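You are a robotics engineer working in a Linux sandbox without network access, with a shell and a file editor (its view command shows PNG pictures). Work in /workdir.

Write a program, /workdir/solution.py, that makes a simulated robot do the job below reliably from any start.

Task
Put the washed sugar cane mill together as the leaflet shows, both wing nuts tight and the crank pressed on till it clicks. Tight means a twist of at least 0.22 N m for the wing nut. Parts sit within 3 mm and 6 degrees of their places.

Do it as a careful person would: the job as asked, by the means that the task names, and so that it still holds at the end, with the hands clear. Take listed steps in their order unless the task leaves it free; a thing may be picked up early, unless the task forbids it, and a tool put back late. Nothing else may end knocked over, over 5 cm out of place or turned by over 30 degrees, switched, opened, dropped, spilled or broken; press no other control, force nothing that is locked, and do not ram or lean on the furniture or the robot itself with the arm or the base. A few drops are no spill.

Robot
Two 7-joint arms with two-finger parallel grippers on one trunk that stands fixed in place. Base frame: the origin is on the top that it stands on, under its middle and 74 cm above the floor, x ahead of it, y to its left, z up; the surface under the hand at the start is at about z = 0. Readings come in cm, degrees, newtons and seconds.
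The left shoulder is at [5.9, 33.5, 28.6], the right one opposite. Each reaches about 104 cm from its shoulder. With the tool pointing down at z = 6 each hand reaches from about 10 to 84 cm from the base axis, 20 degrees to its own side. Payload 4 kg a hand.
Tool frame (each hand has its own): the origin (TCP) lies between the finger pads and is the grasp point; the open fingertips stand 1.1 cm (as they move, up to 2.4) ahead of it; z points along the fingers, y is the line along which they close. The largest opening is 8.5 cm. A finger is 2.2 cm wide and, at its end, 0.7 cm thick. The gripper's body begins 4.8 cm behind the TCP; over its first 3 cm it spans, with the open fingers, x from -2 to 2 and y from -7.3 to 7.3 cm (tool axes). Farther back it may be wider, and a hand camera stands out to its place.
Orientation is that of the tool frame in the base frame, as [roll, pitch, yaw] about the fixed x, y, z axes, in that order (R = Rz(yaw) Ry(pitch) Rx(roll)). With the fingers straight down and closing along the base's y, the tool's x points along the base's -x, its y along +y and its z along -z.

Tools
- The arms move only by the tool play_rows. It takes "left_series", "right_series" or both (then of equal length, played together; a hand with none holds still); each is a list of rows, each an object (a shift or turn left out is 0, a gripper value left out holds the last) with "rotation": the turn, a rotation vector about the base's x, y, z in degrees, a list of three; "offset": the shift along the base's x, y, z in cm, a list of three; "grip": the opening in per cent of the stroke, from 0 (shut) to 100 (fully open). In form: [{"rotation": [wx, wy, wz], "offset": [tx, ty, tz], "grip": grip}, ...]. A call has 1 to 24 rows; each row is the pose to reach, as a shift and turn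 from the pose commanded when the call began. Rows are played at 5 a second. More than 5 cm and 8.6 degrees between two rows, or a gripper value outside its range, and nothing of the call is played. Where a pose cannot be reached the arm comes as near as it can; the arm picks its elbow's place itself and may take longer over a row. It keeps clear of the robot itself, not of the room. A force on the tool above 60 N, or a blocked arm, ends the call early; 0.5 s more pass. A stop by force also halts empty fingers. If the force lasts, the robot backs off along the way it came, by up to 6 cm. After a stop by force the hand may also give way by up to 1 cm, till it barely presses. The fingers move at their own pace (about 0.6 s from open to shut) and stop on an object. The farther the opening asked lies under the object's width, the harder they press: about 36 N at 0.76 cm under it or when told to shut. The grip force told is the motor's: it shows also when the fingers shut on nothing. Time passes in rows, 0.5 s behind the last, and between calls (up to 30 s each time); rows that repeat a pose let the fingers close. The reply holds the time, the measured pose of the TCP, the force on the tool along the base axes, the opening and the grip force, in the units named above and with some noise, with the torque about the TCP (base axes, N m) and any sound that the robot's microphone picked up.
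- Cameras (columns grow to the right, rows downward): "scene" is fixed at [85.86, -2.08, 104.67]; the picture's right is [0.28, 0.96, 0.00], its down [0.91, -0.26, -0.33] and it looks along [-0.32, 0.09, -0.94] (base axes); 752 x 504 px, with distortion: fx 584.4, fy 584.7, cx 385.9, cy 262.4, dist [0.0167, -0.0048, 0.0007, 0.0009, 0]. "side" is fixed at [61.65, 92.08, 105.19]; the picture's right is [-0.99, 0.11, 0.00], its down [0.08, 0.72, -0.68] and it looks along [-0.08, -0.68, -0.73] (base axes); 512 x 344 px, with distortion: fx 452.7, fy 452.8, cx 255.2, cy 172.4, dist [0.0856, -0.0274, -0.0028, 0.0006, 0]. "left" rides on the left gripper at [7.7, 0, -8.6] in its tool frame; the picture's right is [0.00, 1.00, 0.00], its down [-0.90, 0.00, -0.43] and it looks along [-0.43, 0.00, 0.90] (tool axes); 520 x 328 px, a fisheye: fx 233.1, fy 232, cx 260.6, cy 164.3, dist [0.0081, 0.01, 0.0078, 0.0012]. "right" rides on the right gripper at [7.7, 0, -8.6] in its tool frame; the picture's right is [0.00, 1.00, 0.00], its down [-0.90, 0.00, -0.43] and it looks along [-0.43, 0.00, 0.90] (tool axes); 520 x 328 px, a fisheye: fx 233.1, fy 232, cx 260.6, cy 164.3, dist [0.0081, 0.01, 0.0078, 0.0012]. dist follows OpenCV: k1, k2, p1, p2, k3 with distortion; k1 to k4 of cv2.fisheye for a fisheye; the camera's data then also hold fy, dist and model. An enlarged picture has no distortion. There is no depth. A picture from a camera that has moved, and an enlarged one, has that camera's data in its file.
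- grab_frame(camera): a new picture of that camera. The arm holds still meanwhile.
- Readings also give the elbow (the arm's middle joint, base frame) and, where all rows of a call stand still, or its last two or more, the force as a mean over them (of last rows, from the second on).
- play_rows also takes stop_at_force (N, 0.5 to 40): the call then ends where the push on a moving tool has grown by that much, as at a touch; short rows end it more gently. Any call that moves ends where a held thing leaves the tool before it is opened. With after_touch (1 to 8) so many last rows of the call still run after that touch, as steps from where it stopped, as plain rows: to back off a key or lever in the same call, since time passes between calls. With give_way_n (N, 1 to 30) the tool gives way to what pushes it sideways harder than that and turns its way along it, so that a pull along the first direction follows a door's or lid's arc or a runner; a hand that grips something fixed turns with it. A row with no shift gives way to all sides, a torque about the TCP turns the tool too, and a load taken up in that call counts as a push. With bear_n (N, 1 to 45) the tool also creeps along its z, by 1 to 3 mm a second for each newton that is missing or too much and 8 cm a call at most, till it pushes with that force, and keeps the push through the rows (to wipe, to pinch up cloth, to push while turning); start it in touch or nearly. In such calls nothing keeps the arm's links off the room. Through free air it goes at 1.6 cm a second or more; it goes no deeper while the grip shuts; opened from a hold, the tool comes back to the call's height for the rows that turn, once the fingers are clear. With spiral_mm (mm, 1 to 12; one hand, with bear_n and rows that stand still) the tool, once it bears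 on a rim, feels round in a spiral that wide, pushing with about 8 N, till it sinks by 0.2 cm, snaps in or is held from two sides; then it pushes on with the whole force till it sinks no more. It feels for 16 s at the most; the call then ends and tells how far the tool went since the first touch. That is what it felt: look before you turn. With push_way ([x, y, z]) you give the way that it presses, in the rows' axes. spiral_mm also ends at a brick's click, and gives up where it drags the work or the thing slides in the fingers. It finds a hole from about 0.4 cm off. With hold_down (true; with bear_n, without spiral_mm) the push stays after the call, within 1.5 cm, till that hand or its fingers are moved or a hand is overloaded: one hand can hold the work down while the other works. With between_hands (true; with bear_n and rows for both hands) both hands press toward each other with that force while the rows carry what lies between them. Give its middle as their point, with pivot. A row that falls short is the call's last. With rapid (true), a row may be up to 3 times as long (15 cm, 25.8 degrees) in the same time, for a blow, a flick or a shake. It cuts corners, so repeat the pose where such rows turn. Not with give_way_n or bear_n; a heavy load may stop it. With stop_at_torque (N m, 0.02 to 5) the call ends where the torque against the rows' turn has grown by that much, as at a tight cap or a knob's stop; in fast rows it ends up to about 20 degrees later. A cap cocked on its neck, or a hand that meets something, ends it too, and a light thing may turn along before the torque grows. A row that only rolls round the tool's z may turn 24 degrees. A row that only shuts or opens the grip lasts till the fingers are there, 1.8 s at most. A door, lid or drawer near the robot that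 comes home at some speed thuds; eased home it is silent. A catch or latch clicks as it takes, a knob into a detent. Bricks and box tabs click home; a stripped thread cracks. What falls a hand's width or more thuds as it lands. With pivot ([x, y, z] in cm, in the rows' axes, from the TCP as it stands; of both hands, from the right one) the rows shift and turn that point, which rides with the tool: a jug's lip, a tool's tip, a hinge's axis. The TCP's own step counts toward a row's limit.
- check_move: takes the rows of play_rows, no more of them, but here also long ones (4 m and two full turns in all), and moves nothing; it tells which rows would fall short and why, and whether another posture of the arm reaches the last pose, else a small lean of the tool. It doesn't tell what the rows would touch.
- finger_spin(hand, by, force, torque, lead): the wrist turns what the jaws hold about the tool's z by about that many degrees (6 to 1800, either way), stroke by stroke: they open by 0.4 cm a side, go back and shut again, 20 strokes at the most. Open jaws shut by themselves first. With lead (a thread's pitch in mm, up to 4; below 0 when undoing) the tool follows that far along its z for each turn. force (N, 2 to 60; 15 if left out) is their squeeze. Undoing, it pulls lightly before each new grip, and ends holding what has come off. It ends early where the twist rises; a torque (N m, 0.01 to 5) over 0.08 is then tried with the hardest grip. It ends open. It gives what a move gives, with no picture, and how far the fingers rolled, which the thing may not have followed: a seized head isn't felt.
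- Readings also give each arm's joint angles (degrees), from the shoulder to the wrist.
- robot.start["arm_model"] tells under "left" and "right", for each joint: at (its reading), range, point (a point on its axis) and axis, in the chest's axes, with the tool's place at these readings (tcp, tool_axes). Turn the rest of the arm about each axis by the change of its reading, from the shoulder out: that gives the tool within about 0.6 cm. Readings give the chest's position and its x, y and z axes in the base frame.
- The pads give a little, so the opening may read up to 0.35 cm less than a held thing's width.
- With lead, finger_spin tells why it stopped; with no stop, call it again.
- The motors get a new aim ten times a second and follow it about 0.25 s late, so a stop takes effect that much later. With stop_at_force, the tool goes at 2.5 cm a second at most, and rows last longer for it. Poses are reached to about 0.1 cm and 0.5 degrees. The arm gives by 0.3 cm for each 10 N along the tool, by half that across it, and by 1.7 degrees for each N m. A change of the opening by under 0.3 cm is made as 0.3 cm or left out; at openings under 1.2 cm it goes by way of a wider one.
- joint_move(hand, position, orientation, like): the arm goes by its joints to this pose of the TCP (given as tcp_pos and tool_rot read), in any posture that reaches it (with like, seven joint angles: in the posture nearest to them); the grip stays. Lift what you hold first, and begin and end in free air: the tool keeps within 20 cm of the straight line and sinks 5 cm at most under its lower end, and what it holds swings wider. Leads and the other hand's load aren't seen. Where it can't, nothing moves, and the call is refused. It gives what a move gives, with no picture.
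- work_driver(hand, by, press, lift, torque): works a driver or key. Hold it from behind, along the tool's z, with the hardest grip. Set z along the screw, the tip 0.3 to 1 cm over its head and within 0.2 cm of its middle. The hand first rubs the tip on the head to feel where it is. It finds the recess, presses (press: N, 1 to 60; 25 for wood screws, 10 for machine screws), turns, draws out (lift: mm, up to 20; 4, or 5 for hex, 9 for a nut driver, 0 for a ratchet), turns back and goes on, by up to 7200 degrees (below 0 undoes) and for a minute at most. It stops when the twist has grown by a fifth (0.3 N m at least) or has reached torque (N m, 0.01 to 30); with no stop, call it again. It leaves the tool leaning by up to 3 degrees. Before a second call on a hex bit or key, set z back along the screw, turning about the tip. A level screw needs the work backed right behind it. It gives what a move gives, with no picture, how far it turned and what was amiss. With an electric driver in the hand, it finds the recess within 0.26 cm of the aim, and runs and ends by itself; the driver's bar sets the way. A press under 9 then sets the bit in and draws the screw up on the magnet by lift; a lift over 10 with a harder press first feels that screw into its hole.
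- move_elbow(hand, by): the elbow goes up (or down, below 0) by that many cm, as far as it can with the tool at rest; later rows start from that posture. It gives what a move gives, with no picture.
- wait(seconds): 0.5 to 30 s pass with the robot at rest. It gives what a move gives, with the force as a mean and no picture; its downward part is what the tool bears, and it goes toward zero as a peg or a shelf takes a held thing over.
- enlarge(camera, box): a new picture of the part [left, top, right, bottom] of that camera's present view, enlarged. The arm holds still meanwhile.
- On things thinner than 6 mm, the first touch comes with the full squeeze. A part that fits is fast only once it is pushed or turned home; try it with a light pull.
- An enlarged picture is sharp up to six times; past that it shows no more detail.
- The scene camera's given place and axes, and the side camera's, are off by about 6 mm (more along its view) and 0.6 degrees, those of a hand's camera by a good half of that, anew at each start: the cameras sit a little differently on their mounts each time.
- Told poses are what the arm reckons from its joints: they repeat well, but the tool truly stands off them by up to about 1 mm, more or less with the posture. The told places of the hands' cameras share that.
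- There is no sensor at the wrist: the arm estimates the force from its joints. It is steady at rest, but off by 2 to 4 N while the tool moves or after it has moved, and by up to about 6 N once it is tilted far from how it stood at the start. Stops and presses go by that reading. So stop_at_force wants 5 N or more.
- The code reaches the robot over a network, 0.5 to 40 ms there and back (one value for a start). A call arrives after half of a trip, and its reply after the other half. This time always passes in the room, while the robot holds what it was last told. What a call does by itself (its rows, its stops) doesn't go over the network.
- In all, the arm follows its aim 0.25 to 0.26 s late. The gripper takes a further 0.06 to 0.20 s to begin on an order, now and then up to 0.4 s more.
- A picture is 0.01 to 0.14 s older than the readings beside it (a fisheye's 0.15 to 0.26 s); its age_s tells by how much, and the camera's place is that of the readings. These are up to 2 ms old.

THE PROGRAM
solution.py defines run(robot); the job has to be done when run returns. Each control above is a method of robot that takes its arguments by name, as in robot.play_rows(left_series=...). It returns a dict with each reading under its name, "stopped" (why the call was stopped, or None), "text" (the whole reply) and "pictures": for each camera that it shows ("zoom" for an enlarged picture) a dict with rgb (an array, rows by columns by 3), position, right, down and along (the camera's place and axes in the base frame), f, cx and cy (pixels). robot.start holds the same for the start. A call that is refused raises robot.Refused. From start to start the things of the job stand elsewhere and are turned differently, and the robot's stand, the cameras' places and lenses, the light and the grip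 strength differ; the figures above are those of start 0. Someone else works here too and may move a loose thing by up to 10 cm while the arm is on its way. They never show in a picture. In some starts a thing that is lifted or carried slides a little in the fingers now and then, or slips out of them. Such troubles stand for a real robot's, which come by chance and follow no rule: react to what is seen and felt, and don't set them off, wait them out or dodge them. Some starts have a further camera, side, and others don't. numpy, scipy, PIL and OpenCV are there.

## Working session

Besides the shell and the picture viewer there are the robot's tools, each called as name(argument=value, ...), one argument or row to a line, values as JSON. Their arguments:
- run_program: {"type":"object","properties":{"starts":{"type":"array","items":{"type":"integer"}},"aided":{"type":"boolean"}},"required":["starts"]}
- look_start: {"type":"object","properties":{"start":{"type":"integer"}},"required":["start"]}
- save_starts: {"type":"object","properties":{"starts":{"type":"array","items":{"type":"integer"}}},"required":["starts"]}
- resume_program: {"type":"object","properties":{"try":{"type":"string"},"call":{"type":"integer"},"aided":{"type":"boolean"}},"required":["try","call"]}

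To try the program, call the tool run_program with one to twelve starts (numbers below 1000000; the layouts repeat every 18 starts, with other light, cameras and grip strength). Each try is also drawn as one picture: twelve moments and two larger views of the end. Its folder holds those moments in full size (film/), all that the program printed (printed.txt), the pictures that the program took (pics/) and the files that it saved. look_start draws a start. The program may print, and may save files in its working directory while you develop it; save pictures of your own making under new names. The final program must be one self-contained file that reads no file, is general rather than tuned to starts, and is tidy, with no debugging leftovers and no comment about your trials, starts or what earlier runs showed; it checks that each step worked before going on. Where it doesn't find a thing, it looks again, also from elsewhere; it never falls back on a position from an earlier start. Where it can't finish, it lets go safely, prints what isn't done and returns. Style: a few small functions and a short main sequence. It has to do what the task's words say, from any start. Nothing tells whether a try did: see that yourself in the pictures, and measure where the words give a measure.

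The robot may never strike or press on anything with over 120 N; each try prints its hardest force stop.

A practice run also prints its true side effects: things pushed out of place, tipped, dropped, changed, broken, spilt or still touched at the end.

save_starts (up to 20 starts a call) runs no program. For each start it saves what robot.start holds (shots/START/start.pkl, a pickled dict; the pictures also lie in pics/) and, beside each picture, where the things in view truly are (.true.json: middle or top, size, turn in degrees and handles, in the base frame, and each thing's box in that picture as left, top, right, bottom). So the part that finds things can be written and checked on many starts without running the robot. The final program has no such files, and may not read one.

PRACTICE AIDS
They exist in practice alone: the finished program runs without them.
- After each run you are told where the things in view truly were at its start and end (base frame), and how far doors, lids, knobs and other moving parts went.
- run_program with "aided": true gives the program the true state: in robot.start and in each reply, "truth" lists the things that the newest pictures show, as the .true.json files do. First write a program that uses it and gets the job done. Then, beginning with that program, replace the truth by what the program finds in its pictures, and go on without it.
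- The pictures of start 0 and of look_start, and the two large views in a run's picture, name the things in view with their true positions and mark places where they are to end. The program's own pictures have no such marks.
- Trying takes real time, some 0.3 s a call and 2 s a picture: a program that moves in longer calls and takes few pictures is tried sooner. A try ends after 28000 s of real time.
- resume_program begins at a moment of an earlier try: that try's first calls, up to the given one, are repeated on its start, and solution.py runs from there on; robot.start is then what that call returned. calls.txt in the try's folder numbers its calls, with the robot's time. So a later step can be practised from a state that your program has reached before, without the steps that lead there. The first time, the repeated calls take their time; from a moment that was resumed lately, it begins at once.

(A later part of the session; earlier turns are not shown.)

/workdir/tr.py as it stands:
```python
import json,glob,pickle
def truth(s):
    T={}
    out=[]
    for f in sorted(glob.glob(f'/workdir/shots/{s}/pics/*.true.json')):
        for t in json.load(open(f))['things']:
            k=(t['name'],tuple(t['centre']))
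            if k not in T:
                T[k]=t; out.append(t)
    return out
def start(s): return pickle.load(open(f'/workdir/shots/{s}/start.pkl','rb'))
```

```bash
cd /workdir; ls runs/002_start15 runs/002_start15/*/ | head -90; head -c 1500 runs/002_start15/printed.txt; cat runs/002_start15/calls.txt | head
```

```text
runs/002_start15:
calls.txt
film
film.png
pics
printed.txt
solution.py

runs/002_start15/film/:
00_0s.png
01_0s.png
02_0s.png
03_0s.png
04_0s.png
05_0s.png
06_0s.png
07_0s.png
08_0s.png
09_0s.png
10_0s.png
11_0s.png

runs/002_start15/pics/:
000_left.json
000_left.png
000_right.json
000_right.png
000_scene.json
000_scene.png
000_side.json
000_side.png
001_zoom.json
001_zoom.png
002_zoom.json
002_zoom.png
003_zoom.json
003_zoom.png
004_zoom.json
004_zoom.png
005_zoom.json
005_zoom.png
006_zoom.json
006_zoom.png
007_zoom.json
007_zoom.png
008_zoom.json
008_zoom.png
009_zoom.json
009_zoom.png
010_zoom.json
010_zoom.png
011_zoom.json
011_zoom.png
012_zoom.json
012_zoom.png
013_zoom.json
013_zoom.png
014_zoom.json
014_zoom.png
015_zoom.json
015_zoom.png
016_zoom.json
016_zoom.png
017_zoom.json
017_zoom.png
['Refused', 'start']
dict_keys(['stopped', 'text', 'time_s', 'left_tcp_pos', 'left_tool_rot', 'left_wrist_force', 'left_wrist_torque', 'left_gripper_width', 'left_gripper_force', 'left_joint angles', 'left_elbow', 'right_tcp_pos', 'right_tool_rot', 'right_wrist_force', 'right_wrist_torque', 'right_gripper_width', 'right_gripper_force', 'right_joint angles', 'right_elbow', 'chest position', 'chest axes', 'truth', 'pictures', 'arm_model'])
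[{'name': 'blue mill frame', 'centre': [49.2, -3.5, 7.6], 'size': [15.0, 18.5, 15.2], 'yaw': 152.0, 'tilt': 0, 'foot_top_z': [0.0, 15.2]}, {'name': 'juice pan', 'centre': [73.5, -35.5, 1.8], 'size': [8.2, 15.0, 2.2], 'yaw': 167.0, 'tilt': 5, 'foot_top_z': [0.0, 3.5]}, {'name': 'sieve plate', 'centre': [67.2, -13.4, 2.9], 'size': [7.4, 0.3, 4.2], 'yaw': 135.0, 'tilt': 0, 'foot_top_z': [0.8, 5.0]}, {'name': 'grooved lower roller', 'centre': [25.3, 16.5, 2.8], 'size': [4.0, 4.0, 12.6], 'yaw': -139.0, 'tilt': 90, 'foot_top_z': [0.8, 4.8]}, {'name': 'fluted drive roller', 'centre': [18.8, 12.5, 2.8], 'size': [4.0, 4.0, 15.4], 'yaw': -138.0, 'tilt': 90, 'foot_top_z': [0.8, 4.8]}, {'name': 'brass bearing block', 'centre': [67.0, -18.2, 2.4], 'size': [1.8, 2.4, 3.2], 'yaw': 29.0, 'tilt': 0, 'foot_top_z': [0.8, 4.0]}, {'name': 'brass bearing block', 'centre': [62.7, -12.8, 2.4], 'size': [1.8, 2.4, 3.2], 'yaw': -156.0, 'tilt': 0, 'foot_top_z': [0.8, 4.0]}, {'name': 'blue top plate', 'centre': [56.6, -24.0, 2.0], 'size': [13.2, 5.6, 2.3], 'yaw': 135.0, 1 0.0 s enlarge
2 0.1 s enlarge
3 0.1 s enlarge
4 0.1 s enlarge
5 0.1 s enlarge
6 0.1 s enlarge
7 0.1 s enlarge
8 0.1 s enlarge
9 0.2 s enlarge
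10 0.2 s enlarge
```

View /workdir/runs/002_start15/pics/001_zoom.png

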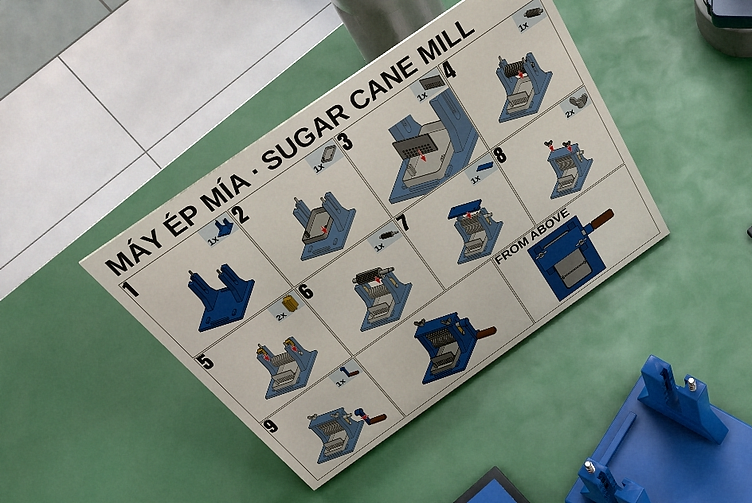

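```bash
cd /workdir; cat > mont.py <<'E'
import sys
from PIL import Image, ImageDraw
def mont(files,out,cols=2,scale=1.0,label=True):
    ims=[Image.open(f).convert('RGB') if isinstance(f,str) else Image.fromarray(f) for f in files]
    ims=[i.resize((int(i.width*scale),int(i.height*scale)),Image.LANCZOS) if scale!=1 else i for i in ims]
    w=max(i.width for i in ims);h=max(i.height for i in ims)
    W=Image.new('RGB',(w*cols,h*((len(ims)+cols-1)//cols)))
    for k,i in enumerate(ims):
        W.paste(i,((k%cols)*w,(k//cols)*h))
        if label and isinstance(files[k],str): ImageDraw.Draw(W).text(((k%cols)*w+3,(k//cols)*h+3),'/'.join(files[k].split('/')[-3:]).replace('/pics','').replace('.png',''),fill=(255,255,0))
    W.save(out)
if __name__=='__main__':
    mont(sys.argv[4:],sys.argv[1],int(sys.argv[2]),float(sys.argv[3]))
E
python3 mont.py /tmp/a.png 2 1 runs/002_start15/pics/00{2,3,4,5,6,7}_zoom.png; python3 mont.py /tmp/b.png 2 1 runs/002_start15/pics/0{08,09,10,11}_zoom.png;  python3 mont.py /tmp/c.png 2 1 runs/002_start15/pics/0{12,13,14,15,16,17}_zoom.png
```

```text
(no output)
```

View /tmp/a.png

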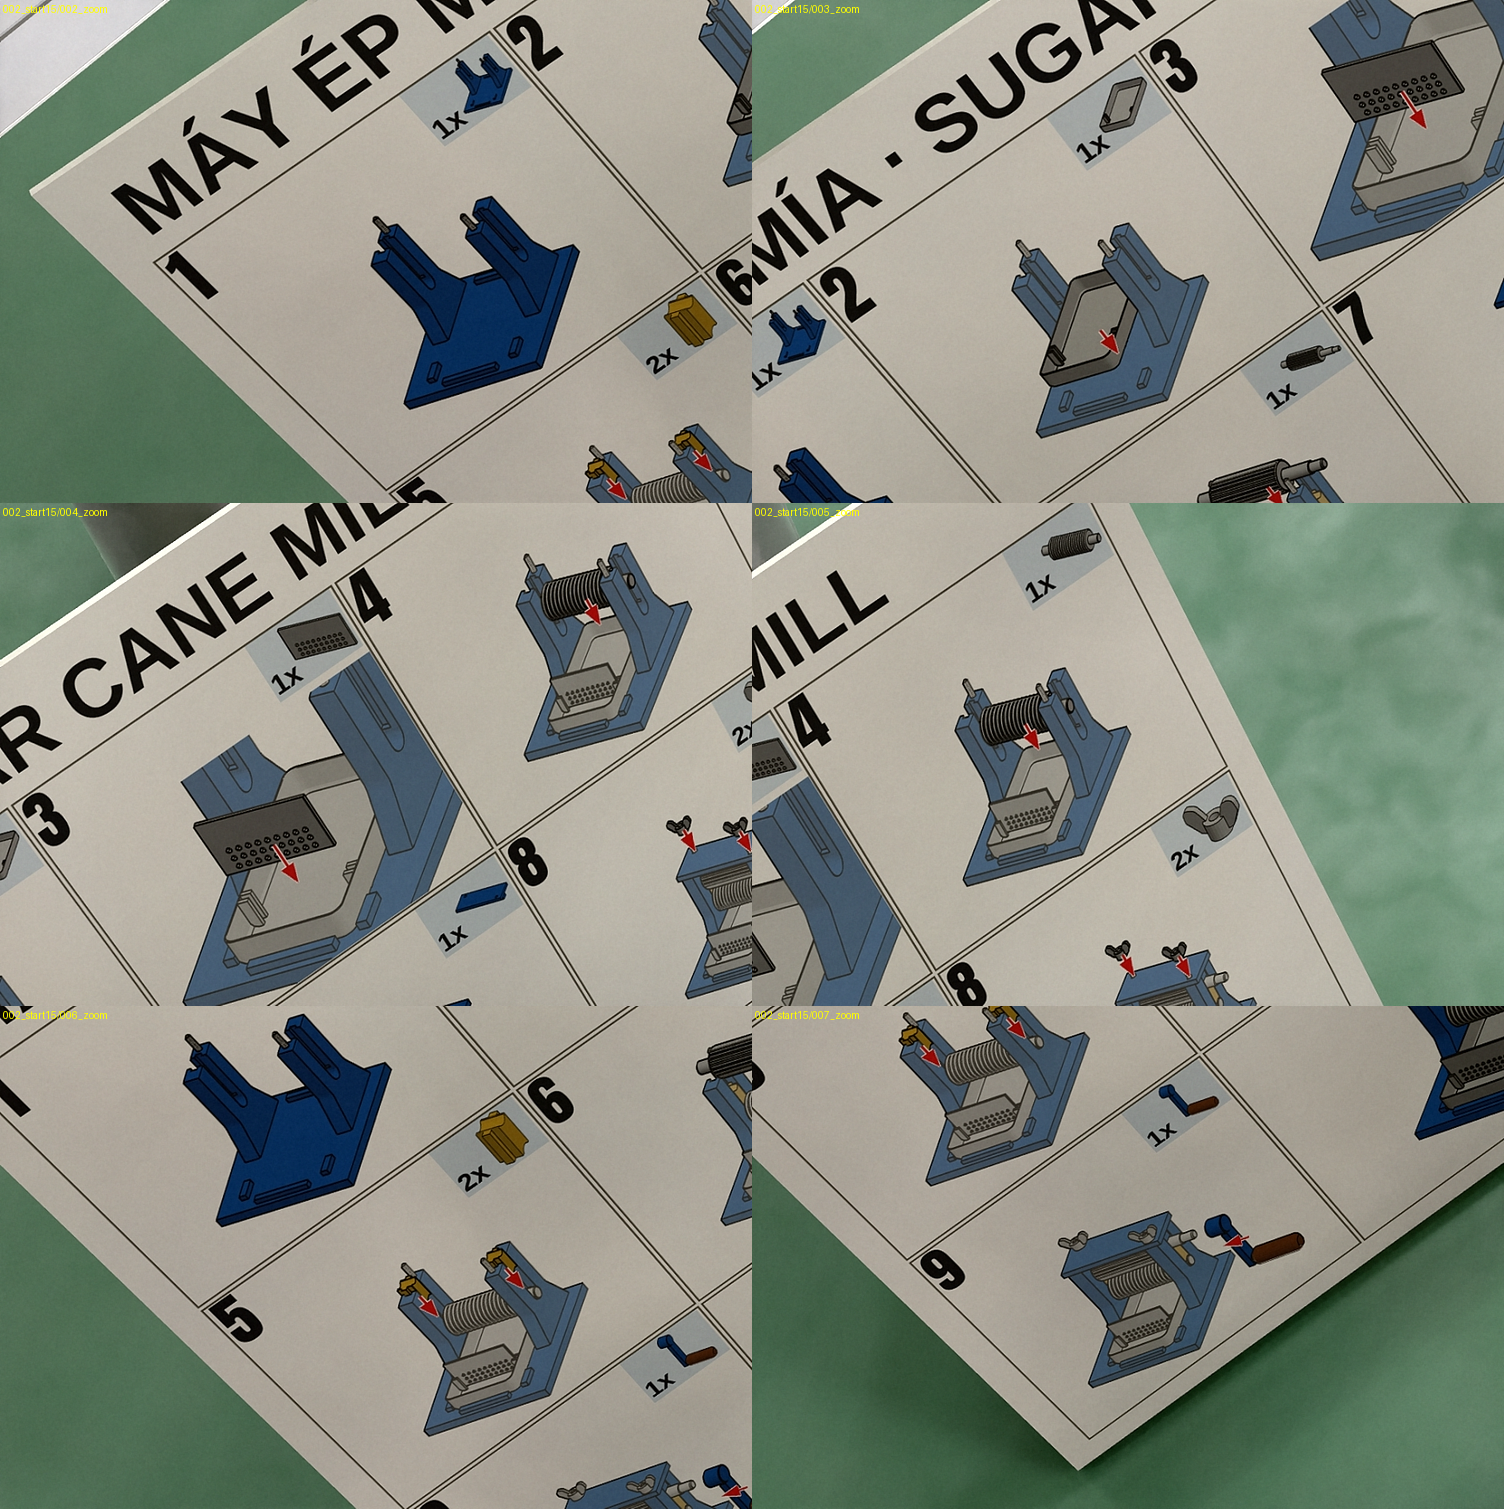

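View /tmp/b.png

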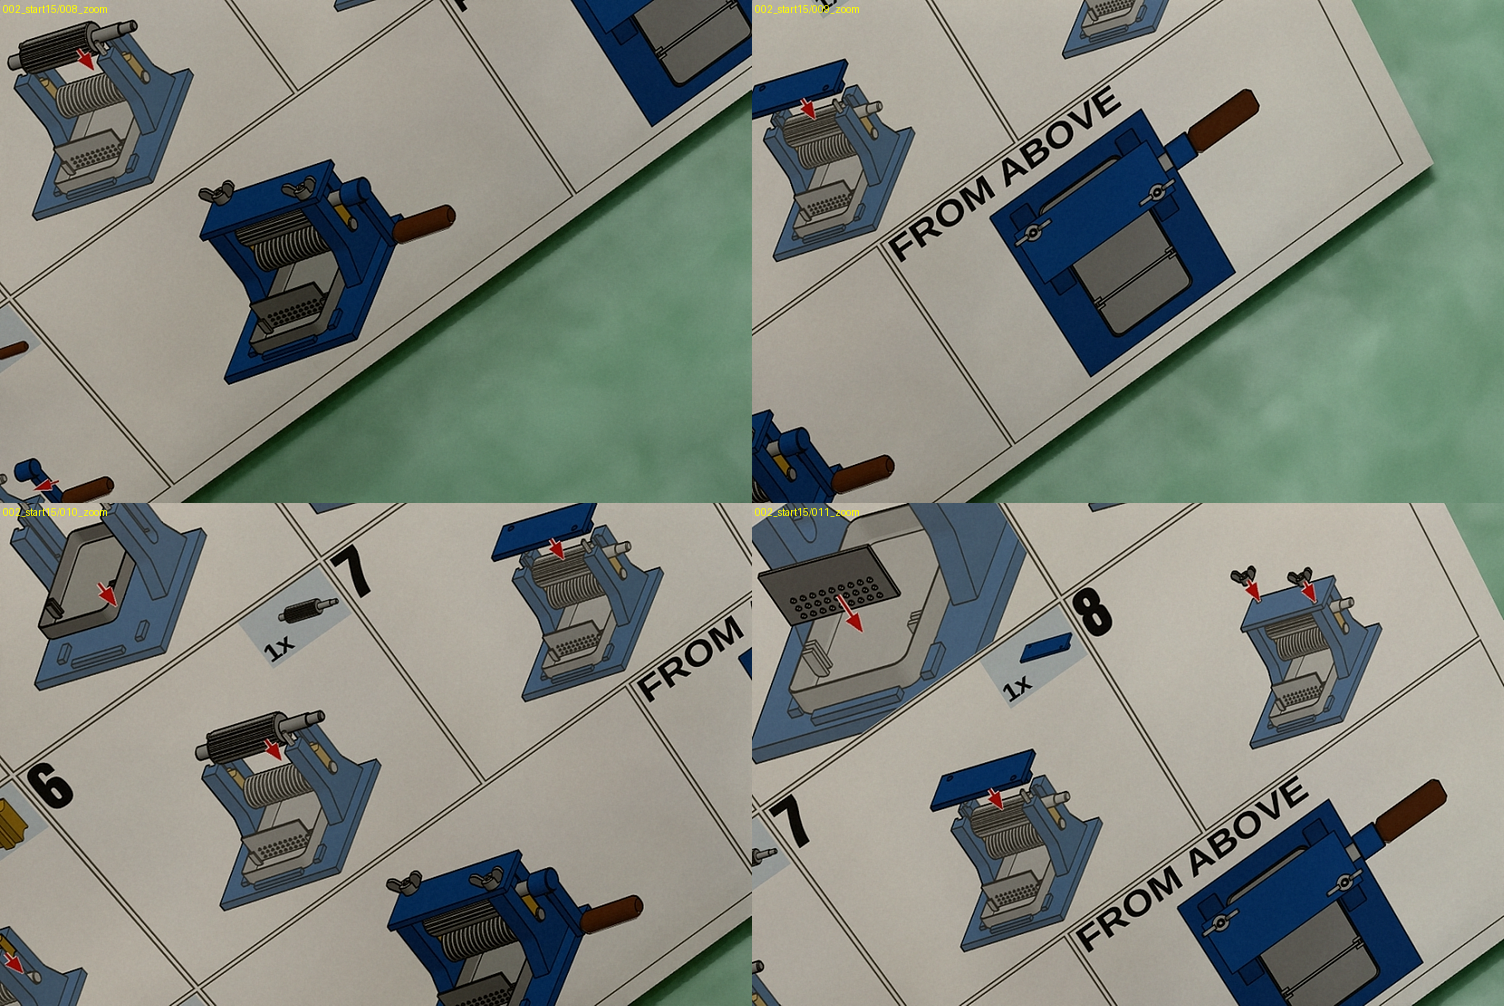

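View /tmp/c.png

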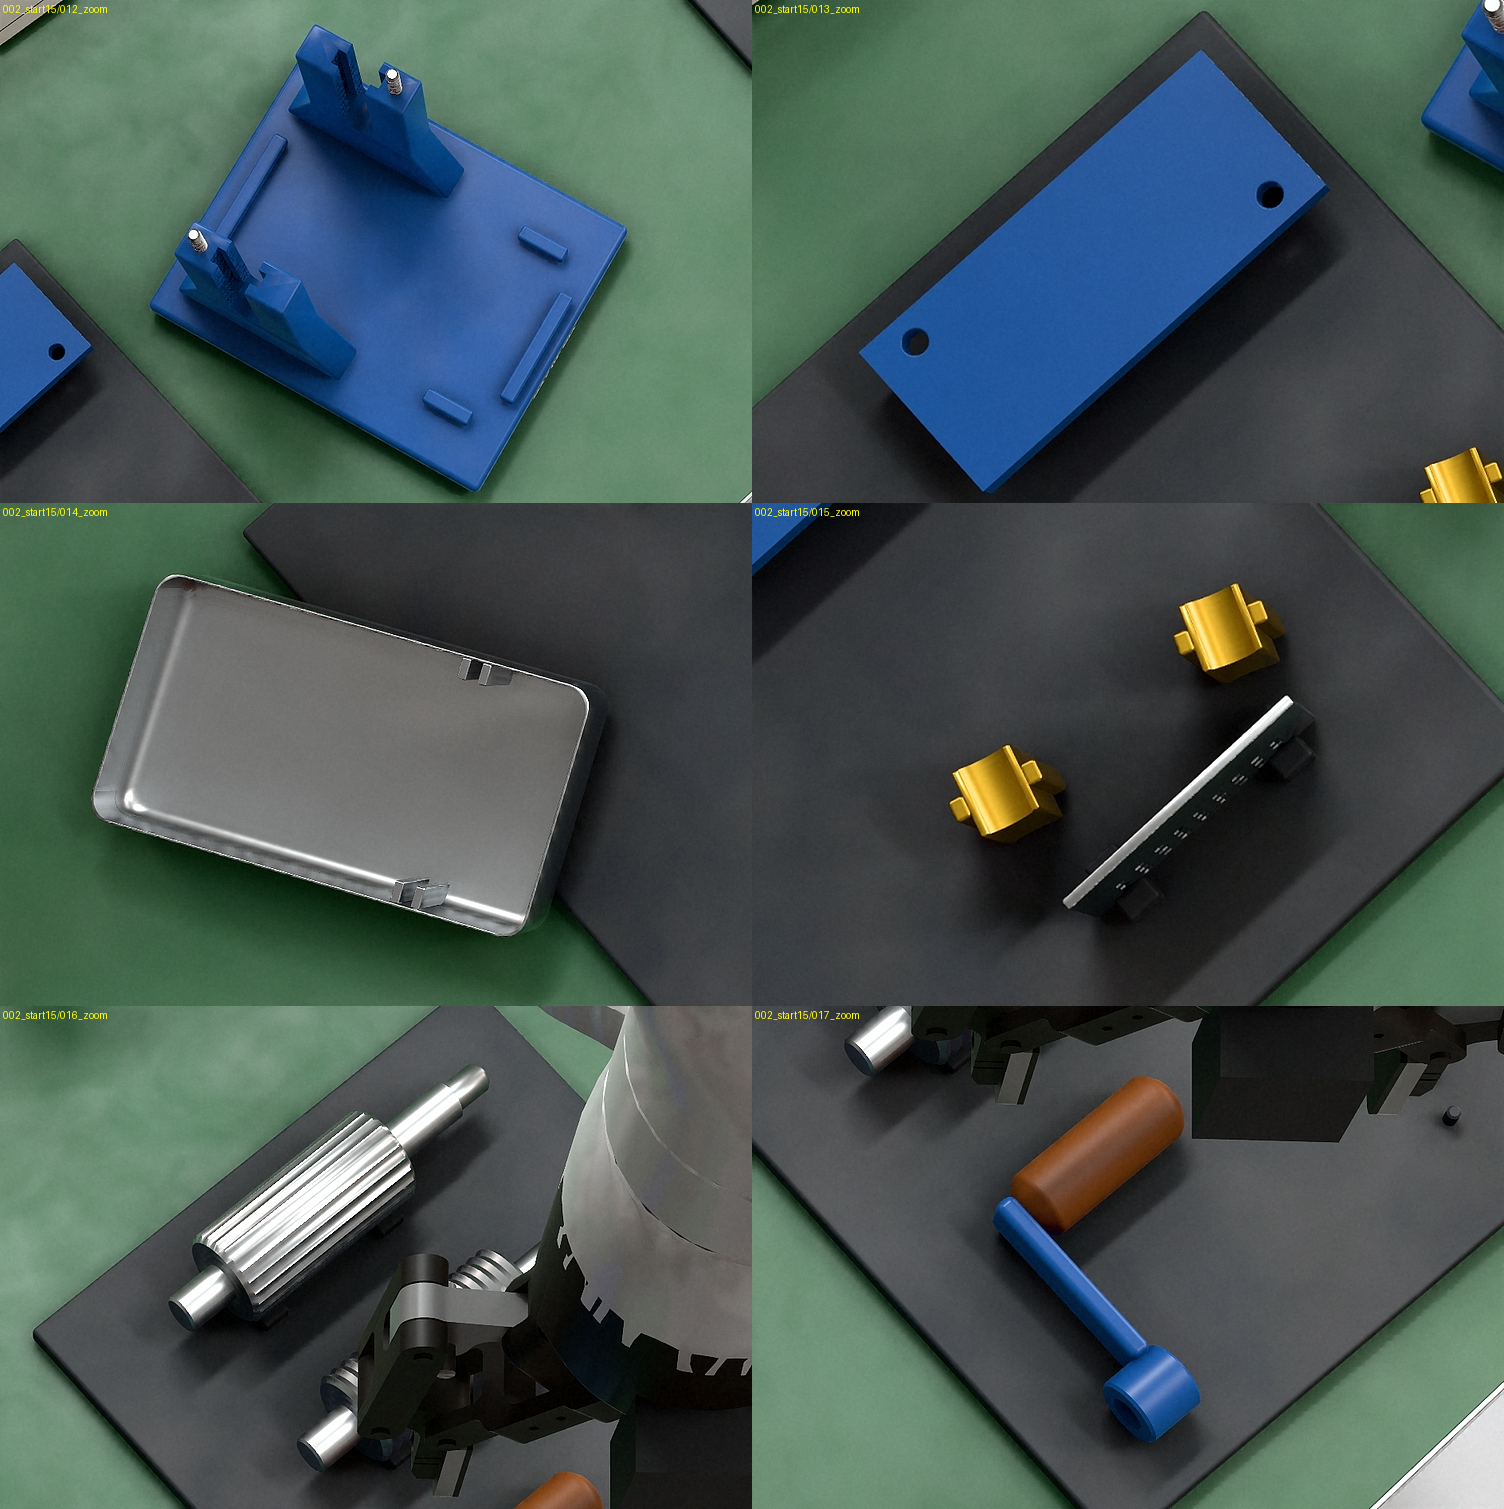

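```bash
cd /workdir
cat > explib.py <<'E'
import numpy as np, pickle, time
from scipy.spatial.transform import Rotation as Rot
def T(R=None,p=(0,0,0)):
    M=np.eye(4); M[:3,3]=p
    if R is not None: M[:3,:3]=R
    return M
def rz(a): return Rot.from_euler('z',a,degrees=True).as_matrix()
def ry(a): return Rot.from_euler('y',a,degrees=True).as_matrix()
def rx(a): return Rot.from_euler('x',a,degrees=True).as_matrix()
def unit(v): v=np.asarray(v,float); return v/np.linalg.norm(v)
CAMP=np.array([7.7,0,-8.6]); CAMR=np.array([[0,1,0],[-0.9026,0,-0.4304],[-0.4304,0,0.9026]]).T
class Rig:
    def __init__(s,robot):
        s.r=robot; s.last=dict(robot.start); s.log=[]
    def note(s,r):
        s.last.update({k:v for k,v in r.items() if k!='pictures'}); return r
    def pose(s,h): return T(Rot.from_euler('xyz',s.last[h+'_tool_rot'],degrees=True).as_matrix(),s.last[h+'_tcp_pos'])
    def q(s,h): return np.array(s.last[h+'_joint angles'])
    def jm(s,h,M,like=None):
        kw=dict(like=list(map(float,like))) if like is not None else {}
        return s.note(s.r.joint_move(hand=h,position=M[:3,3].tolist(),orientation=Rot.from_matrix(M[:3,:3]).as_euler('xyz',degrees=True).tolist(),**kw))
    def line(s,h,M,grip=None,step=4.0,astep=8.0,**kw):
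        for _ in range(4):
            P=s.pose(h); d=M[:3,3]-P[:3,3]; w=Rot.from_matrix(M[:3,:3]@P[:3,:3].T).as_rotvec(degrees=True)
            n=max(1,int(np.ceil(max(np.linalg.norm(d)/step,np.linalg.norm(w)/astep))))
            rows=[dict(offset=(d*k/n).tolist(),rotation=(w*k/n).tolist(),**({} if grip is None else dict(grip=grip))) for k in range(1,min(n,24)+1)]
            r=s.note(s.r.play_rows(**{h+'_series':rows},**kw))
            if n<=24 or r['stopped']: return r
    def grip(s,h,g): return s.note(s.r.play_rows(**{h+'_series':[dict(grip=g)]}))
    def zoom(s,cam,z,c=None,tag=''):
        W,H={'scene':(752,504),'side':(512,344)}.get(cam,(520,328))
        c=c if c is not None else (W/2,H/2)
        r=s.r.enlarge(camera=cam,box=[c[0]-W/2/z,c[1]-H/2/z,c[0]+W/2/z,c[1]+H/2/z])
        return s.keep(cam,r['pictures']['zoom'],tag)
    def frame(s,cam,tag=''):
        r=s.r.grab_frame(camera=cam); return s.keep(cam,r['pictures'][cam],tag)
    def keep(s,cam,p,tag):
        s.log.append(dict(p,cam=cam,tag=tag,poses={h:s.pose(h) for h in('left','right')},width={h:s.last[h+'_gripper_width'] for h in('left','right')})); return p
    def save(s): pickle.dump(s.log,open('log.pkl','wb'))
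def look_at(target,dist,az,el,roll=0):
    """tool pose whose camera sits at azimuth az, elevation el from target; roll 0: camera above the fingers"""
    a,e=np.radians([az,el]); v=np.array([np.cos(a)*np.cos(e),np.sin(a)*np.cos(e),np.sin(e)])
    z=-v; x=unit(np.array([-np.sin(a),np.cos(a),0.])); y=np.cross(z,x)
    C=np.c_[x,y,z]@rz(roll); R=C@CAMR.T
    return T(R,np.asarray(target)+v*dist-R@CAMP)
E
cat > solution.py <<'E'
import sys; sys.path.insert(0,'/workdir')
from explib import *
def run(robot):
    t0=time.time()
    g=Rig(robot)
    r=g.line('left',T(g.pose('left')[:3,:3],[45,35,35])); print(r['text'],r['pictures'].keys(), time.time()-t0)
    r=g.line('right',T(g.pose('right')[:3,:3],[50,-10,30])); print(r['text'], time.time()-t0)
    print(robot.check_move(right_series=[dict(rotation=[0,0,60]),dict(rotation=[0,0,120])])['text'])
    print(robot.check_move(right_series=[dict(rotation=[0,0,-60]),dict(rotation=[0,0,-120])])['text'])
    c=np.array([50,-10,38.])
    for az,el,roll in [(90,10,0),(50,10,0),(130,10,0),(90,35,0)]:
        M=look_at(c,32,az,el,roll)
        try:
            r=g.jm('left',M); print(r['text'], time.time()-t0)
        except robot.Refused as e: print('refused',e); continue
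        g.frame('left'); g.zoom('left',2); print(time.time()-t0)
        if az==90 and el==10:
            g.grip('right',0); g.zoom('left',2); g.frame('right'); g.zoom('right',2.5,(260,235)); r=g.grip('right',50); print(r['text']); g.zoom('left',2); g.frame('right');g.zoom('right',2.5,(260,235)); g.grip('right',100)
    g.save()
E
```

```text
(no output)
```

run_program(
  starts=[4],
  aided=true,
)

```text
start 4: the program ran to its end; ended at 7 s after 10 calls; force stops 0; side effects: none; picture: runs/003_start4/film.png
truly, at the start (base frame, cm): blue mill frame middle [52.2, -6.7, 7.6], turned 102.0 degrees; juice pan middle [50.5, -40.3, 1.9], turned 90.0 degrees; sieve plate middle [58.0, -27.0, 2.9], turned 90.0 degrees; grooved lower roller middle [47.5, 25.5, 2.8], turned 179.0 degrees; fluted drive roller middle [40.0, 26.9, 2.8], turned -180.0 degrees; brass bearing block middle [54.3, -46.8, 1.6], turned 79.0 degrees; brass bearing block middle [52.3, -24.7, 2.4], turned 112.0 degrees; blue top plate middle [38.8, -28.2, 1.6], turned 137.0 degrees; wing nut middle [55.3, 31.5, 1.6], turned -87.0 degrees; wing nut middle [56.9, 41.3, 0.8], turned 154.0 degrees; mill crank middle [59.1, 22.3, 2.1], turned 180.0 degrees; long dark parts board middle [51.0, 26.5, 0.8], turned 90.0 degrees; wide dark parts board middle [50.5, -32.5, 0.9], turned 90.0 degrees; cane mill leaflet middle [19.2, -6.0, 13.3], turned 91.0 degrees
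truly, at the end (base frame, cm): blue mill frame middle [52.2, -6.7, 7.6], turned 102.0 degrees; juice pan middle [50.5, -40.3, 1.9], turned 90.0 degrees; sieve plate middle [58.0, -27.0, 2.9], turned 90.0 degrees; grooved lower roller middle [47.5, 25.5, 2.8], turned 179.0 degrees; fluted drive roller middle [40.0, 26.9, 2.8], turned -180.0 degrees; brass bearing block middle [54.3, -46.8, 1.6], turned 79.0 degrees; brass bearing block middle [52.3, -24.7, 2.4], turned 112.0 degrees; blue top plate middle [38.8, -28.2, 1.6], turned 137.0 degrees; wing nut middle [55.3, 31.5, 1.6], turned -87.0 degrees; wing nut middle [56.9, 41.3, 0.8], turned 154.0 degrees; mill crank middle [59.1, 22.3, 2.1], turned 180.0 degrees; wide dark parts board middle [50.5, -32.5, 0.9], turned 90.0 degrees; cane mill leaflet middle [19.2, -6.0, 13.3], turned 91.0 degrees
: 8.5
left_gripper_force: 0.0
left_joint angles: [-32.3, 14.1, -37.8, 85.4, 8.5, 83.5, 174.4]
left_elbow: [13.99, 38.81, 69.51]
right_tcp_pos: [48.68, -24.24, 30.66]
right_tool_rot: [-180.0, 0.1, 179.8]
right_wrist_force: [0.0, 0.0, 0.0]
right_wrist_torque: [0.0, 0.0, 0.0]
right_gripper_width: 8.5
right_gripper_force: 0.1
right_joint angles: [-27.7, 30.4, -64.4, 83.6, 27.4, 82.9, 143.0]
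right_elbow: [24.02, -43.5, 65.19]
left joints allow a turn about the tool's z of: [0.0, -360.0]
chest position: [-0.0, -0.01, 28.58]
chest axes: [[1.0, 0.0001, 0.0], [-0.0001, 1.0, 0.0], [0.0, 0.0, 1.0]] dict_keys([]) 0.8726212978363037
time_s: 3.0
left_tcp_pos: [45.01, 35.0, 35.04]
left_tool_rot: [-180.0, 0.0, 179.9]
left_wrist_force: [-2.7, -0.1, 0.7]
left_wrist_torque: [-0.06, -0.5, -0.01]
left_gripper_width: 8.5
left_gripper_force: 0.1
left_joint angles: [-32.1, 14.1, -37.8, 85.4, 8.6, 83.5, 174.2]
left_elbow: [13.99, 38.81, 69.51]
right_tcp_pos: [50.01, -9.96, 29.98]
right_tool_rot: [-179.8, 0.0, 179.8]
right_wrist_force: [-2.0, 2.5, -1.5]
right_wrist_torque: [-0.46, -0.09, -0.2]
right_gripper_width: 8.5
right_gripper_force: 0.0
right_joint angles: [-2.3, 37.3, -58.1, 71.9, 31.1, 86.9, 128.2]
right_elbow: [30.99, -34.81, 62.41]
right joints allow a turn about the tool's z of: [340.0, -70.0]
chest position: [-0.0, -0.01, 28.58]
chest axes: [[1.0, 0.0, 0.0], [0.0, 1.0, 0.0], [0.0, 0.0, 1.0]] 1.5766112804412842
right hand would fall short: row 2 (row 2: joint 6, 7 at its end (1 is at the shoulder); short by 0.1 cm and 47.0 degrees; another posture of the arm reaches the last pose)
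every row is in reach
refused it found no way there; nothing moved
refused it found no way there; nothing moved
refused it found no way there; nothing moved
time_s: 7.2
left_tcp_pos: [49.97, 9.03, 47.33]
left_tool_rot: [-179.6, -80.4, -90.5]
left_wrist_force: [0.2, -3.2, -0.3]
left_wrist_torque: [-0.06, -0.13, -0.09]
left_gripper_width: 8.5
left_gripper_force: 0.0
left_joint angles: [-43.3, 34.3, -55.6, 93.2, -57.6, 69.1, 109.4]
left_elbow: [22.4, 49.59, 63.61]
right_tcp_pos: [50.01, -9.99, 30.01]
right_tool_rot: [-180.0, 0.1, 179.8]
right_wrist_force: [-1.9, 2.0, -1.2]
right_wrist_torque: [-0.39, -0.11, -0.28]
right_gripper_width: 8.5
right_gripper_force: 0.0
right_joint angles: [-2.6, 37.1, -58.2, 72.2, 31.0, 86.6, 128.2]
right_elbow: [30.89, -34.99, 62.51]
chest position: [-0.0, -0.01, 28.58]
chest axes: [[1.0, 0.0, 0.0], [0.0, 1.0, 0.0], [0.0, 0.0, 1.0]] 4.169285297393799
7.642015695571899
```

```bash
cd /workdir; ls runs/003_start4/pics; python3 mont.py /tmp/a.png 2 1.4 runs/003_start4/pics/00[1-9]*.png runs/003_start4/pics/010*.png 2>&1 | tail -1;  python3 mont.py /tmp/a.png 2 1.4 $(ls runs/003_start4/pics/*.png | tail -2)
```

```text
000_left.json
000_left.png
000_right.json
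000_right.png
000_scene.json
000_scene.png
000_side.json
000_side.png
010_left.json
010_left.png
011_zoom.json
011_zoom.png
FileNotFoundError: [Errno 2] No such file or directory: 'runs/003_start4/pics/00[1-9]*.png'
```

View /tmp/a.png

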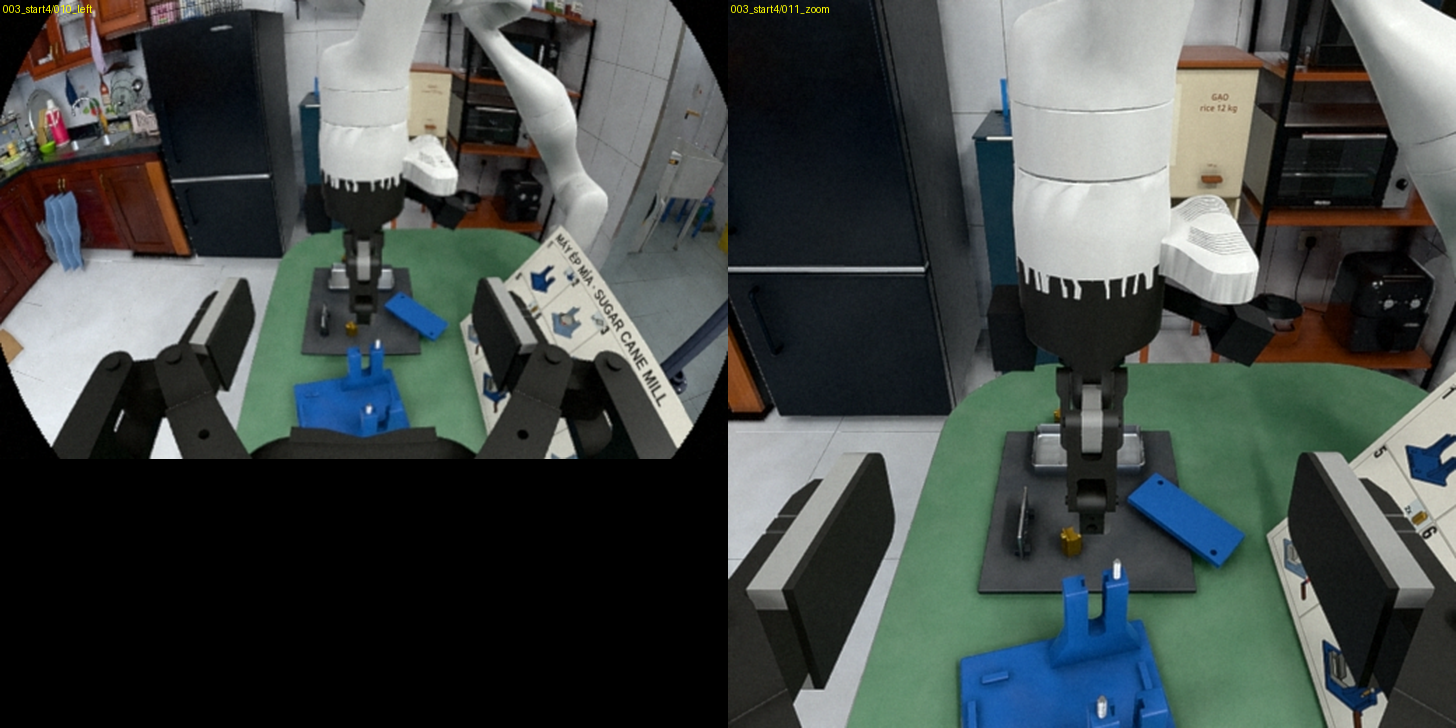

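View /workdir/runs/003_start4/film.png

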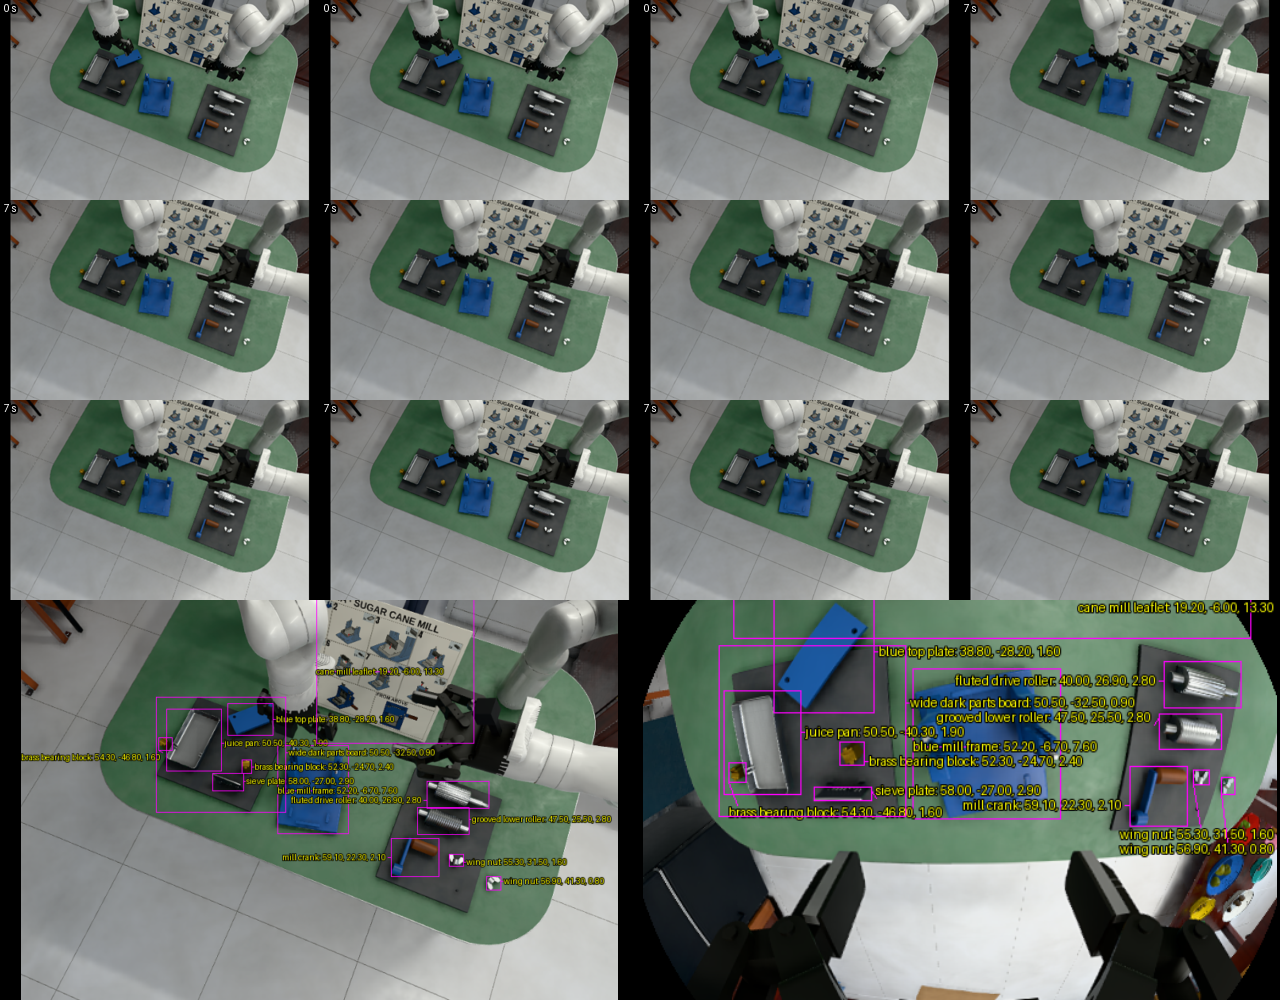

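```bash
cd /workdir; cat >> explib.py <<'E'

class Kin:
    def __init__(s,start,h):
        m=start['arm_model'][h]; c=np.array(start['chest position'])
        s.at=np.array(m['at']); s.lim=np.array(m['range']); s.pt=np.array(m['point'])+c
        s.ax=np.array([unit(a) for a in m['axis']]); s.M=T(Rot.from_matrix(np.array(m['tool_axes']).T).as_matrix(),np.array(m['tcp'])+c)
        s.side=1 if h=='left' else -1
    def fk(s,q):
        q=np.atleast_2d(q); n=len(q); R=np.tile(np.eye(3),(n,1,1)); t=np.zeros((n,3)); P=[];A=[]
        for j in range(7):
            P.append(R@s.pt[j]+t); A.append(R@s.ax[j])
            Q=Rot.from_rotvec(np.radians(q[:,j]-s.at[j])[:,None]*s.ax[j]).as_matrix()
            t=t+np.einsum('nij,nj->ni',R,s.pt[j]-Q@s.pt[j]); R=R@Q
        return R@s.M[:3,:3],R@s.M[:3,3]+t,np.stack(P,1),np.stack(A,1)
    def ik(s,M,q0,it=40):
        q=np.array(np.atleast_2d(q0),float); M=np.broadcast_to(M,(len(q),4,4))
        for k in range(it):
            R,p,P,A=s.fk(q)
            e=np.c_[(M[:,:3,3]-p)/30,Rot.from_matrix(M[:,:3,:3]@R.transpose(0,2,1)).as_rotvec()]
            J=np.concatenate([np.cross(A,p[:,None]-P)/30,A],2)
            dq=np.degrees(J@np.linalg.solve(J.transpose(0,2,1)@J+1e-3*np.eye(6),e[...,None]))[...,0]
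            q+=dq*np.minimum(1,25/(np.abs(dq).max(1,keepdims=True)+1e-9))
            q[:,::2]=(q[:,::2]+180)%360-180
            q[:,1::2]=np.clip(q[:,1::2],s.lim[1::2,0],s.lim[1::2,1])
        return q,np.linalg.norm(e,axis=1)<2e-3
    def best(s,M,qnow):
        rng=np.random.default_rng(0)
        q0=np.array([0,25,0,90,0,60,0.])+rng.uniform(-1,1,(80,7))*[60,20,80,30,120,60,170]
        q,ok=s.ik(M,q0); R,p,P,A=s.fk(q)
        marg=np.minimum(q-s.lim[:,0],s.lim[:,1]-q).min(1)
        cost=np.abs(q-qnow).max(1)*0.1-P[:,3,2]+np.maximum(0,15-marg)*3+np.abs(q[:,4])*0.1+np.maximum(0,(30-P[:,3,1]*s.side))
        cost[~ok|(marg<3)]=1e9
        i=cost.argmin(); return q[i] if cost[i]<1e9 else None
E
cat > solution.py <<'E'
import sys; sys.path.insert(0,'/workdir')
from explib import *
def run(robot):
    g=Rig(robot); K={h:Kin(robot.start,h) for h in('left','right')}
    def view(h,c,d,az,el,roll,zs,tag):
        M=look_at(c,d,az,el,roll)
        q=K[h].best(M,g.q(h))
        if q is None: print('no ik',tag,az,el); return
        up=M.copy(); up[2,3]=max(M[2,3],26)
        P=g.pose(h)
        if P[2,3]<25: P[2,3]=26; g.line(h,P)
        try: g.jm(h,up,q)
        except robot.Refused as e: print('refused',tag,az,el,e,q.round()); return
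        r=g.line(h,M,stop_at_force=15) if up[2,3]>M[2,3] else {}
        print(tag,az,el,q.round(),g.q(h),r.get('stopped'),M[:3,3].round(1))
        for z in zs: g.zoom(h,z,(260.6,164.3),tag=f'{tag}')
    g.line('left',T(g.pose('left')[:3,:3],[45,45,35]))
    F=np.array([52.2,-6.7,0]); Fr=rz(102)
    for az,el,roll in [(12,89,0),(192,89,0),(-78,89,0),(-78,45,0),(-30,50,0),(-120,50,0),(12,55,0)]:
        view('right',F+[-1,0,6],32,az,el,roll,[1.6,2.6],'frame')
    U=F+Fr@[-5.2,3.5,11.5]
    for az,el in [(-78,89),(-78,40),(-40,55),(-110,55)]:
        view('right',U,16,az,el,0,[3.5],'uprightR')
    g.line('right',T(g.pose('right')[:3,:3],[50,-40,30]))
    for az,el,roll in [(102,45,0),(60,50,0),(140,50,0)]:
        view('left',F+[-1,0,6],32,az,el,roll,[1.6,2.6],'frame')
    U=F+Fr@[5.2,3.5,11.5]
    for az,el in [(102,89),(102,40),(60,55),(140,55)]:
        view('left',U,16,az,el,0,[3.5],'uprightL')
    g.save()
E
python3 -c "
from explib import *; from tr import *
s=start(4);K=Kin(s,'left');t=time.time()
R,p,P,A=K.fk([-43.3, 34.3, -55.6, 93.2, -57.6, 69.1, 109.4]);print(p,Rot.from_matrix(R).as_euler('xyz',degrees=True),P[0,3])
print(K.best(look_at([50,-10,38],32,90,35),np.zeros(7)),time.time()-t)
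print(K.best(look_at([50,-10,38],32,90,10),np.zeros(7)),time.time()-t)
"
```

```text
[[49.97451083  8.99162161 47.35651307]] [[-179.39068391  -80.37875643  -90.71492713]] [22.37654543 49.55138717 63.6417632 ]
[-24.98266769  25.55647097 -23.80609622  93.98363696 -71.10106884
  83.97669122 116.59496659] 0.0237734317779541
[-17.81560313  46.49690022 -11.01509752 106.37743434 -84.78673583
 101.35391708 150.78036059] 0.045798301696777344
```

run_program(
  starts=[4],
)

```text
start 4: the program ran to its end; ended at 148 s after 54 calls; force stops 0; side effects: none; picture: runs/004_start4/film.png
truly, at the start (base frame, cm): blue mill frame middle [52.2, -6.7, 7.6], turned 102.0 degrees; juice pan middle [50.5, -40.3, 1.9], turned 90.0 degrees; sieve plate middle [58.0, -27.0, 2.9], turned 90.0 degrees; grooved lower roller middle [47.5, 25.5, 2.8], turned 179.0 degrees; fluted drive roller middle [40.0, 26.9, 2.8], turned -180.0 degrees; brass bearing block middle [54.3, -46.8, 1.6], turned 79.0 degrees; brass bearing block middle [52.3, -24.7, 2.4], turned 112.0 degrees; blue top plate middle [38.8, -28.2, 1.6], turned 137.0 degrees; wing nut middle [55.3, 31.5, 1.6], turned -87.0 degrees; wing nut middle [56.9, 41.3, 0.8], turned 154.0 degrees; mill crank middle [59.1, 22.3, 2.1], turned 180.0 degrees; long dark parts board middle [51.0, 26.5, 0.8], turned 90.0 degrees; wide dark parts board middle [50.5, -32.5, 0.9], turned 90.0 degrees; cane mill leaflet middle [19.2, -6.0, 13.3], turned 91.0 degrees
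truly, at the end (base frame, cm): blue mill frame middle [52.2, -6.7, 7.6], turned 102.0 degrees; juice pan middle [50.5, -40.3, 1.9], turned 90.0 degrees; sieve plate middle [58.0, -27.0, 2.9], turned 90.0 degrees; grooved lower roller middle [47.5, 25.5, 2.8], turned 179.0 degrees; fluted drive roller middle [40.0, 26.9, 2.8], turned -180.0 degrees; brass bearing block middle [54.3, -46.8, 1.6], turned 79.0 degrees; brass bearing block middle [52.3, -24.7, 2.4], turned 112.0 degrees; blue top plate middle [38.8, -28.2, 1.6], turned 137.0 degrees; wing nut middle [55.3, 31.5, 1.6], turned -87.0 degrees; wing nut middle [56.9, 41.3, 0.8], turned 154.0 degrees; mill crank middle [59.1, 22.3, 2.1], turned 180.0 degrees; long dark parts board middle [51.0, 26.5, 0.8], turned 90.0 degrees; wide dark parts board middle [50.5, -32.5, 0.9], turned 90.0 degrees; cane mill leaflet middle [19.2, -6.0, 13.3], turned 91.0 degrees
no ik frame 12 89
frame 192 89 [ 23.  13. -19. 107.  26.  40. -46.] [ 21.1  13.2 -21.2 106.3  26.8  40.6 -46. ] None [47.7 -7.5 26.9]
frame -78 89 [-16.  36. -46.  80.  -1.  67.  79.] [-16.3  36.6 -47.2  80.5  -0.2  67.1  78.6] None [ 52.  -10.2  26.9]
frame -78 45 [-29.  60. -20.  76. -42.  87. 134.] [-30.6  60.3 -21.9  76.6 -41.1  86.3 133.4] None [ 54.8 -23.4  18.5]
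no ik frame -30 50
frame -120 50 [-58.  42. -43. 140.  89. -38.  -6.] [-49.3  36.9 -29.6 140.   90.4 -47.9  -7.7] None [ 43.2 -20.5  19.9]
no ik frame 12 55
uprightR -78 89 [-19.  39. -37.  95.  -5.  53.  93.] [-23.4  42.1 -46.   94.4   3.   52.6  86.2] None [ 50.6 -15.8  16.4]
uprightR -78 40 [-26.  66. -17.  86. -48.  81. 147.] [-28.5  66.5 -21.9  85.9 -44.8  78.1 143.9] None [ 51.1 -18.2  12.2]
uprightR -40 55 [-12.  78. -45.  41.  -3. 108. 123.] [-13.1  78.4 -47.4  41.4  -1.8 107.6 121.8] None [ 54.1 -16.   13.7]
uprightR -110 55 [-49.  54. -46. 126. -73.  26. 159.] [-44.1  50.4 -38.5 125.8 -77.2  32.4 162. ] None [ 48.  -17.7  13.7]
frame 102 45 [-44.  58. -52. 122. -72.  30. 157.] [-43.8  58.4 -52.3 122.4 -71.6  29.8 156.9] None [47.6 10.  18.5]
frame 60 50 [ -5.  68. -17.  47. -42.  98. 120.] [ -5.1  68.1 -19.1  46.5 -40.1  97.9 118.6] None [59.2  7.1 19.9]
no ik frame 140 50
uprightL 102 89 [  2.  33. -35. 105.  -3.  29.  51.] [  0.   33.6 -37.9 104.9   0.6  29.   47.6] None [47.   0.9 16.4]
uprightL 102 40 [ -8.  58. -11. 124.  79. -67.   4.] [-11.1  59.1 -15.3 124.2  79.2 -63.    4.8] None [46.5  3.4 12.2]
uprightL 60 55 [ -4.  61. -22.  75. -38.  75. 129.] [ -4.9  61.1 -23.7  75.2 -36.8  74.1 128.3] None [50.4  2.4 13.7]
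no ik uprightL 140 55
```

```bash
cd /workdir; ls runs/004_start4/ runs/004_start4/pics | grep -v json | tr '\n' ' '; P=runs/004_start4/pics; python3 mont.py /tmp/a.png 3 1.2 $(ls $P/*zoom.png | head -12); python3 mont.py /tmp/b.png 3 1.2 $(ls $P/*zoom.png | tail -n +13)
```

```text
runs/004_start4/: calls.txt film film.png log.pkl pics printed.txt solution.py  runs/004_start4/pics: 000_left.png 000_right.png 000_scene.png 000_side.png 004_zoom.png 005_zoom.png 008_zoom.png 009_zoom.png 013_zoom.png 014_zoom.png 019_zoom.png 020_zoom.png 025_zoom.png 031_zoom.png 036_zoom.png 042_zoom.png 047_zoom.png 048_zoom.png 053_zoom.png 054_zoom.png 059_zoom.png 064_zoom.png 070_zoom.png 
```

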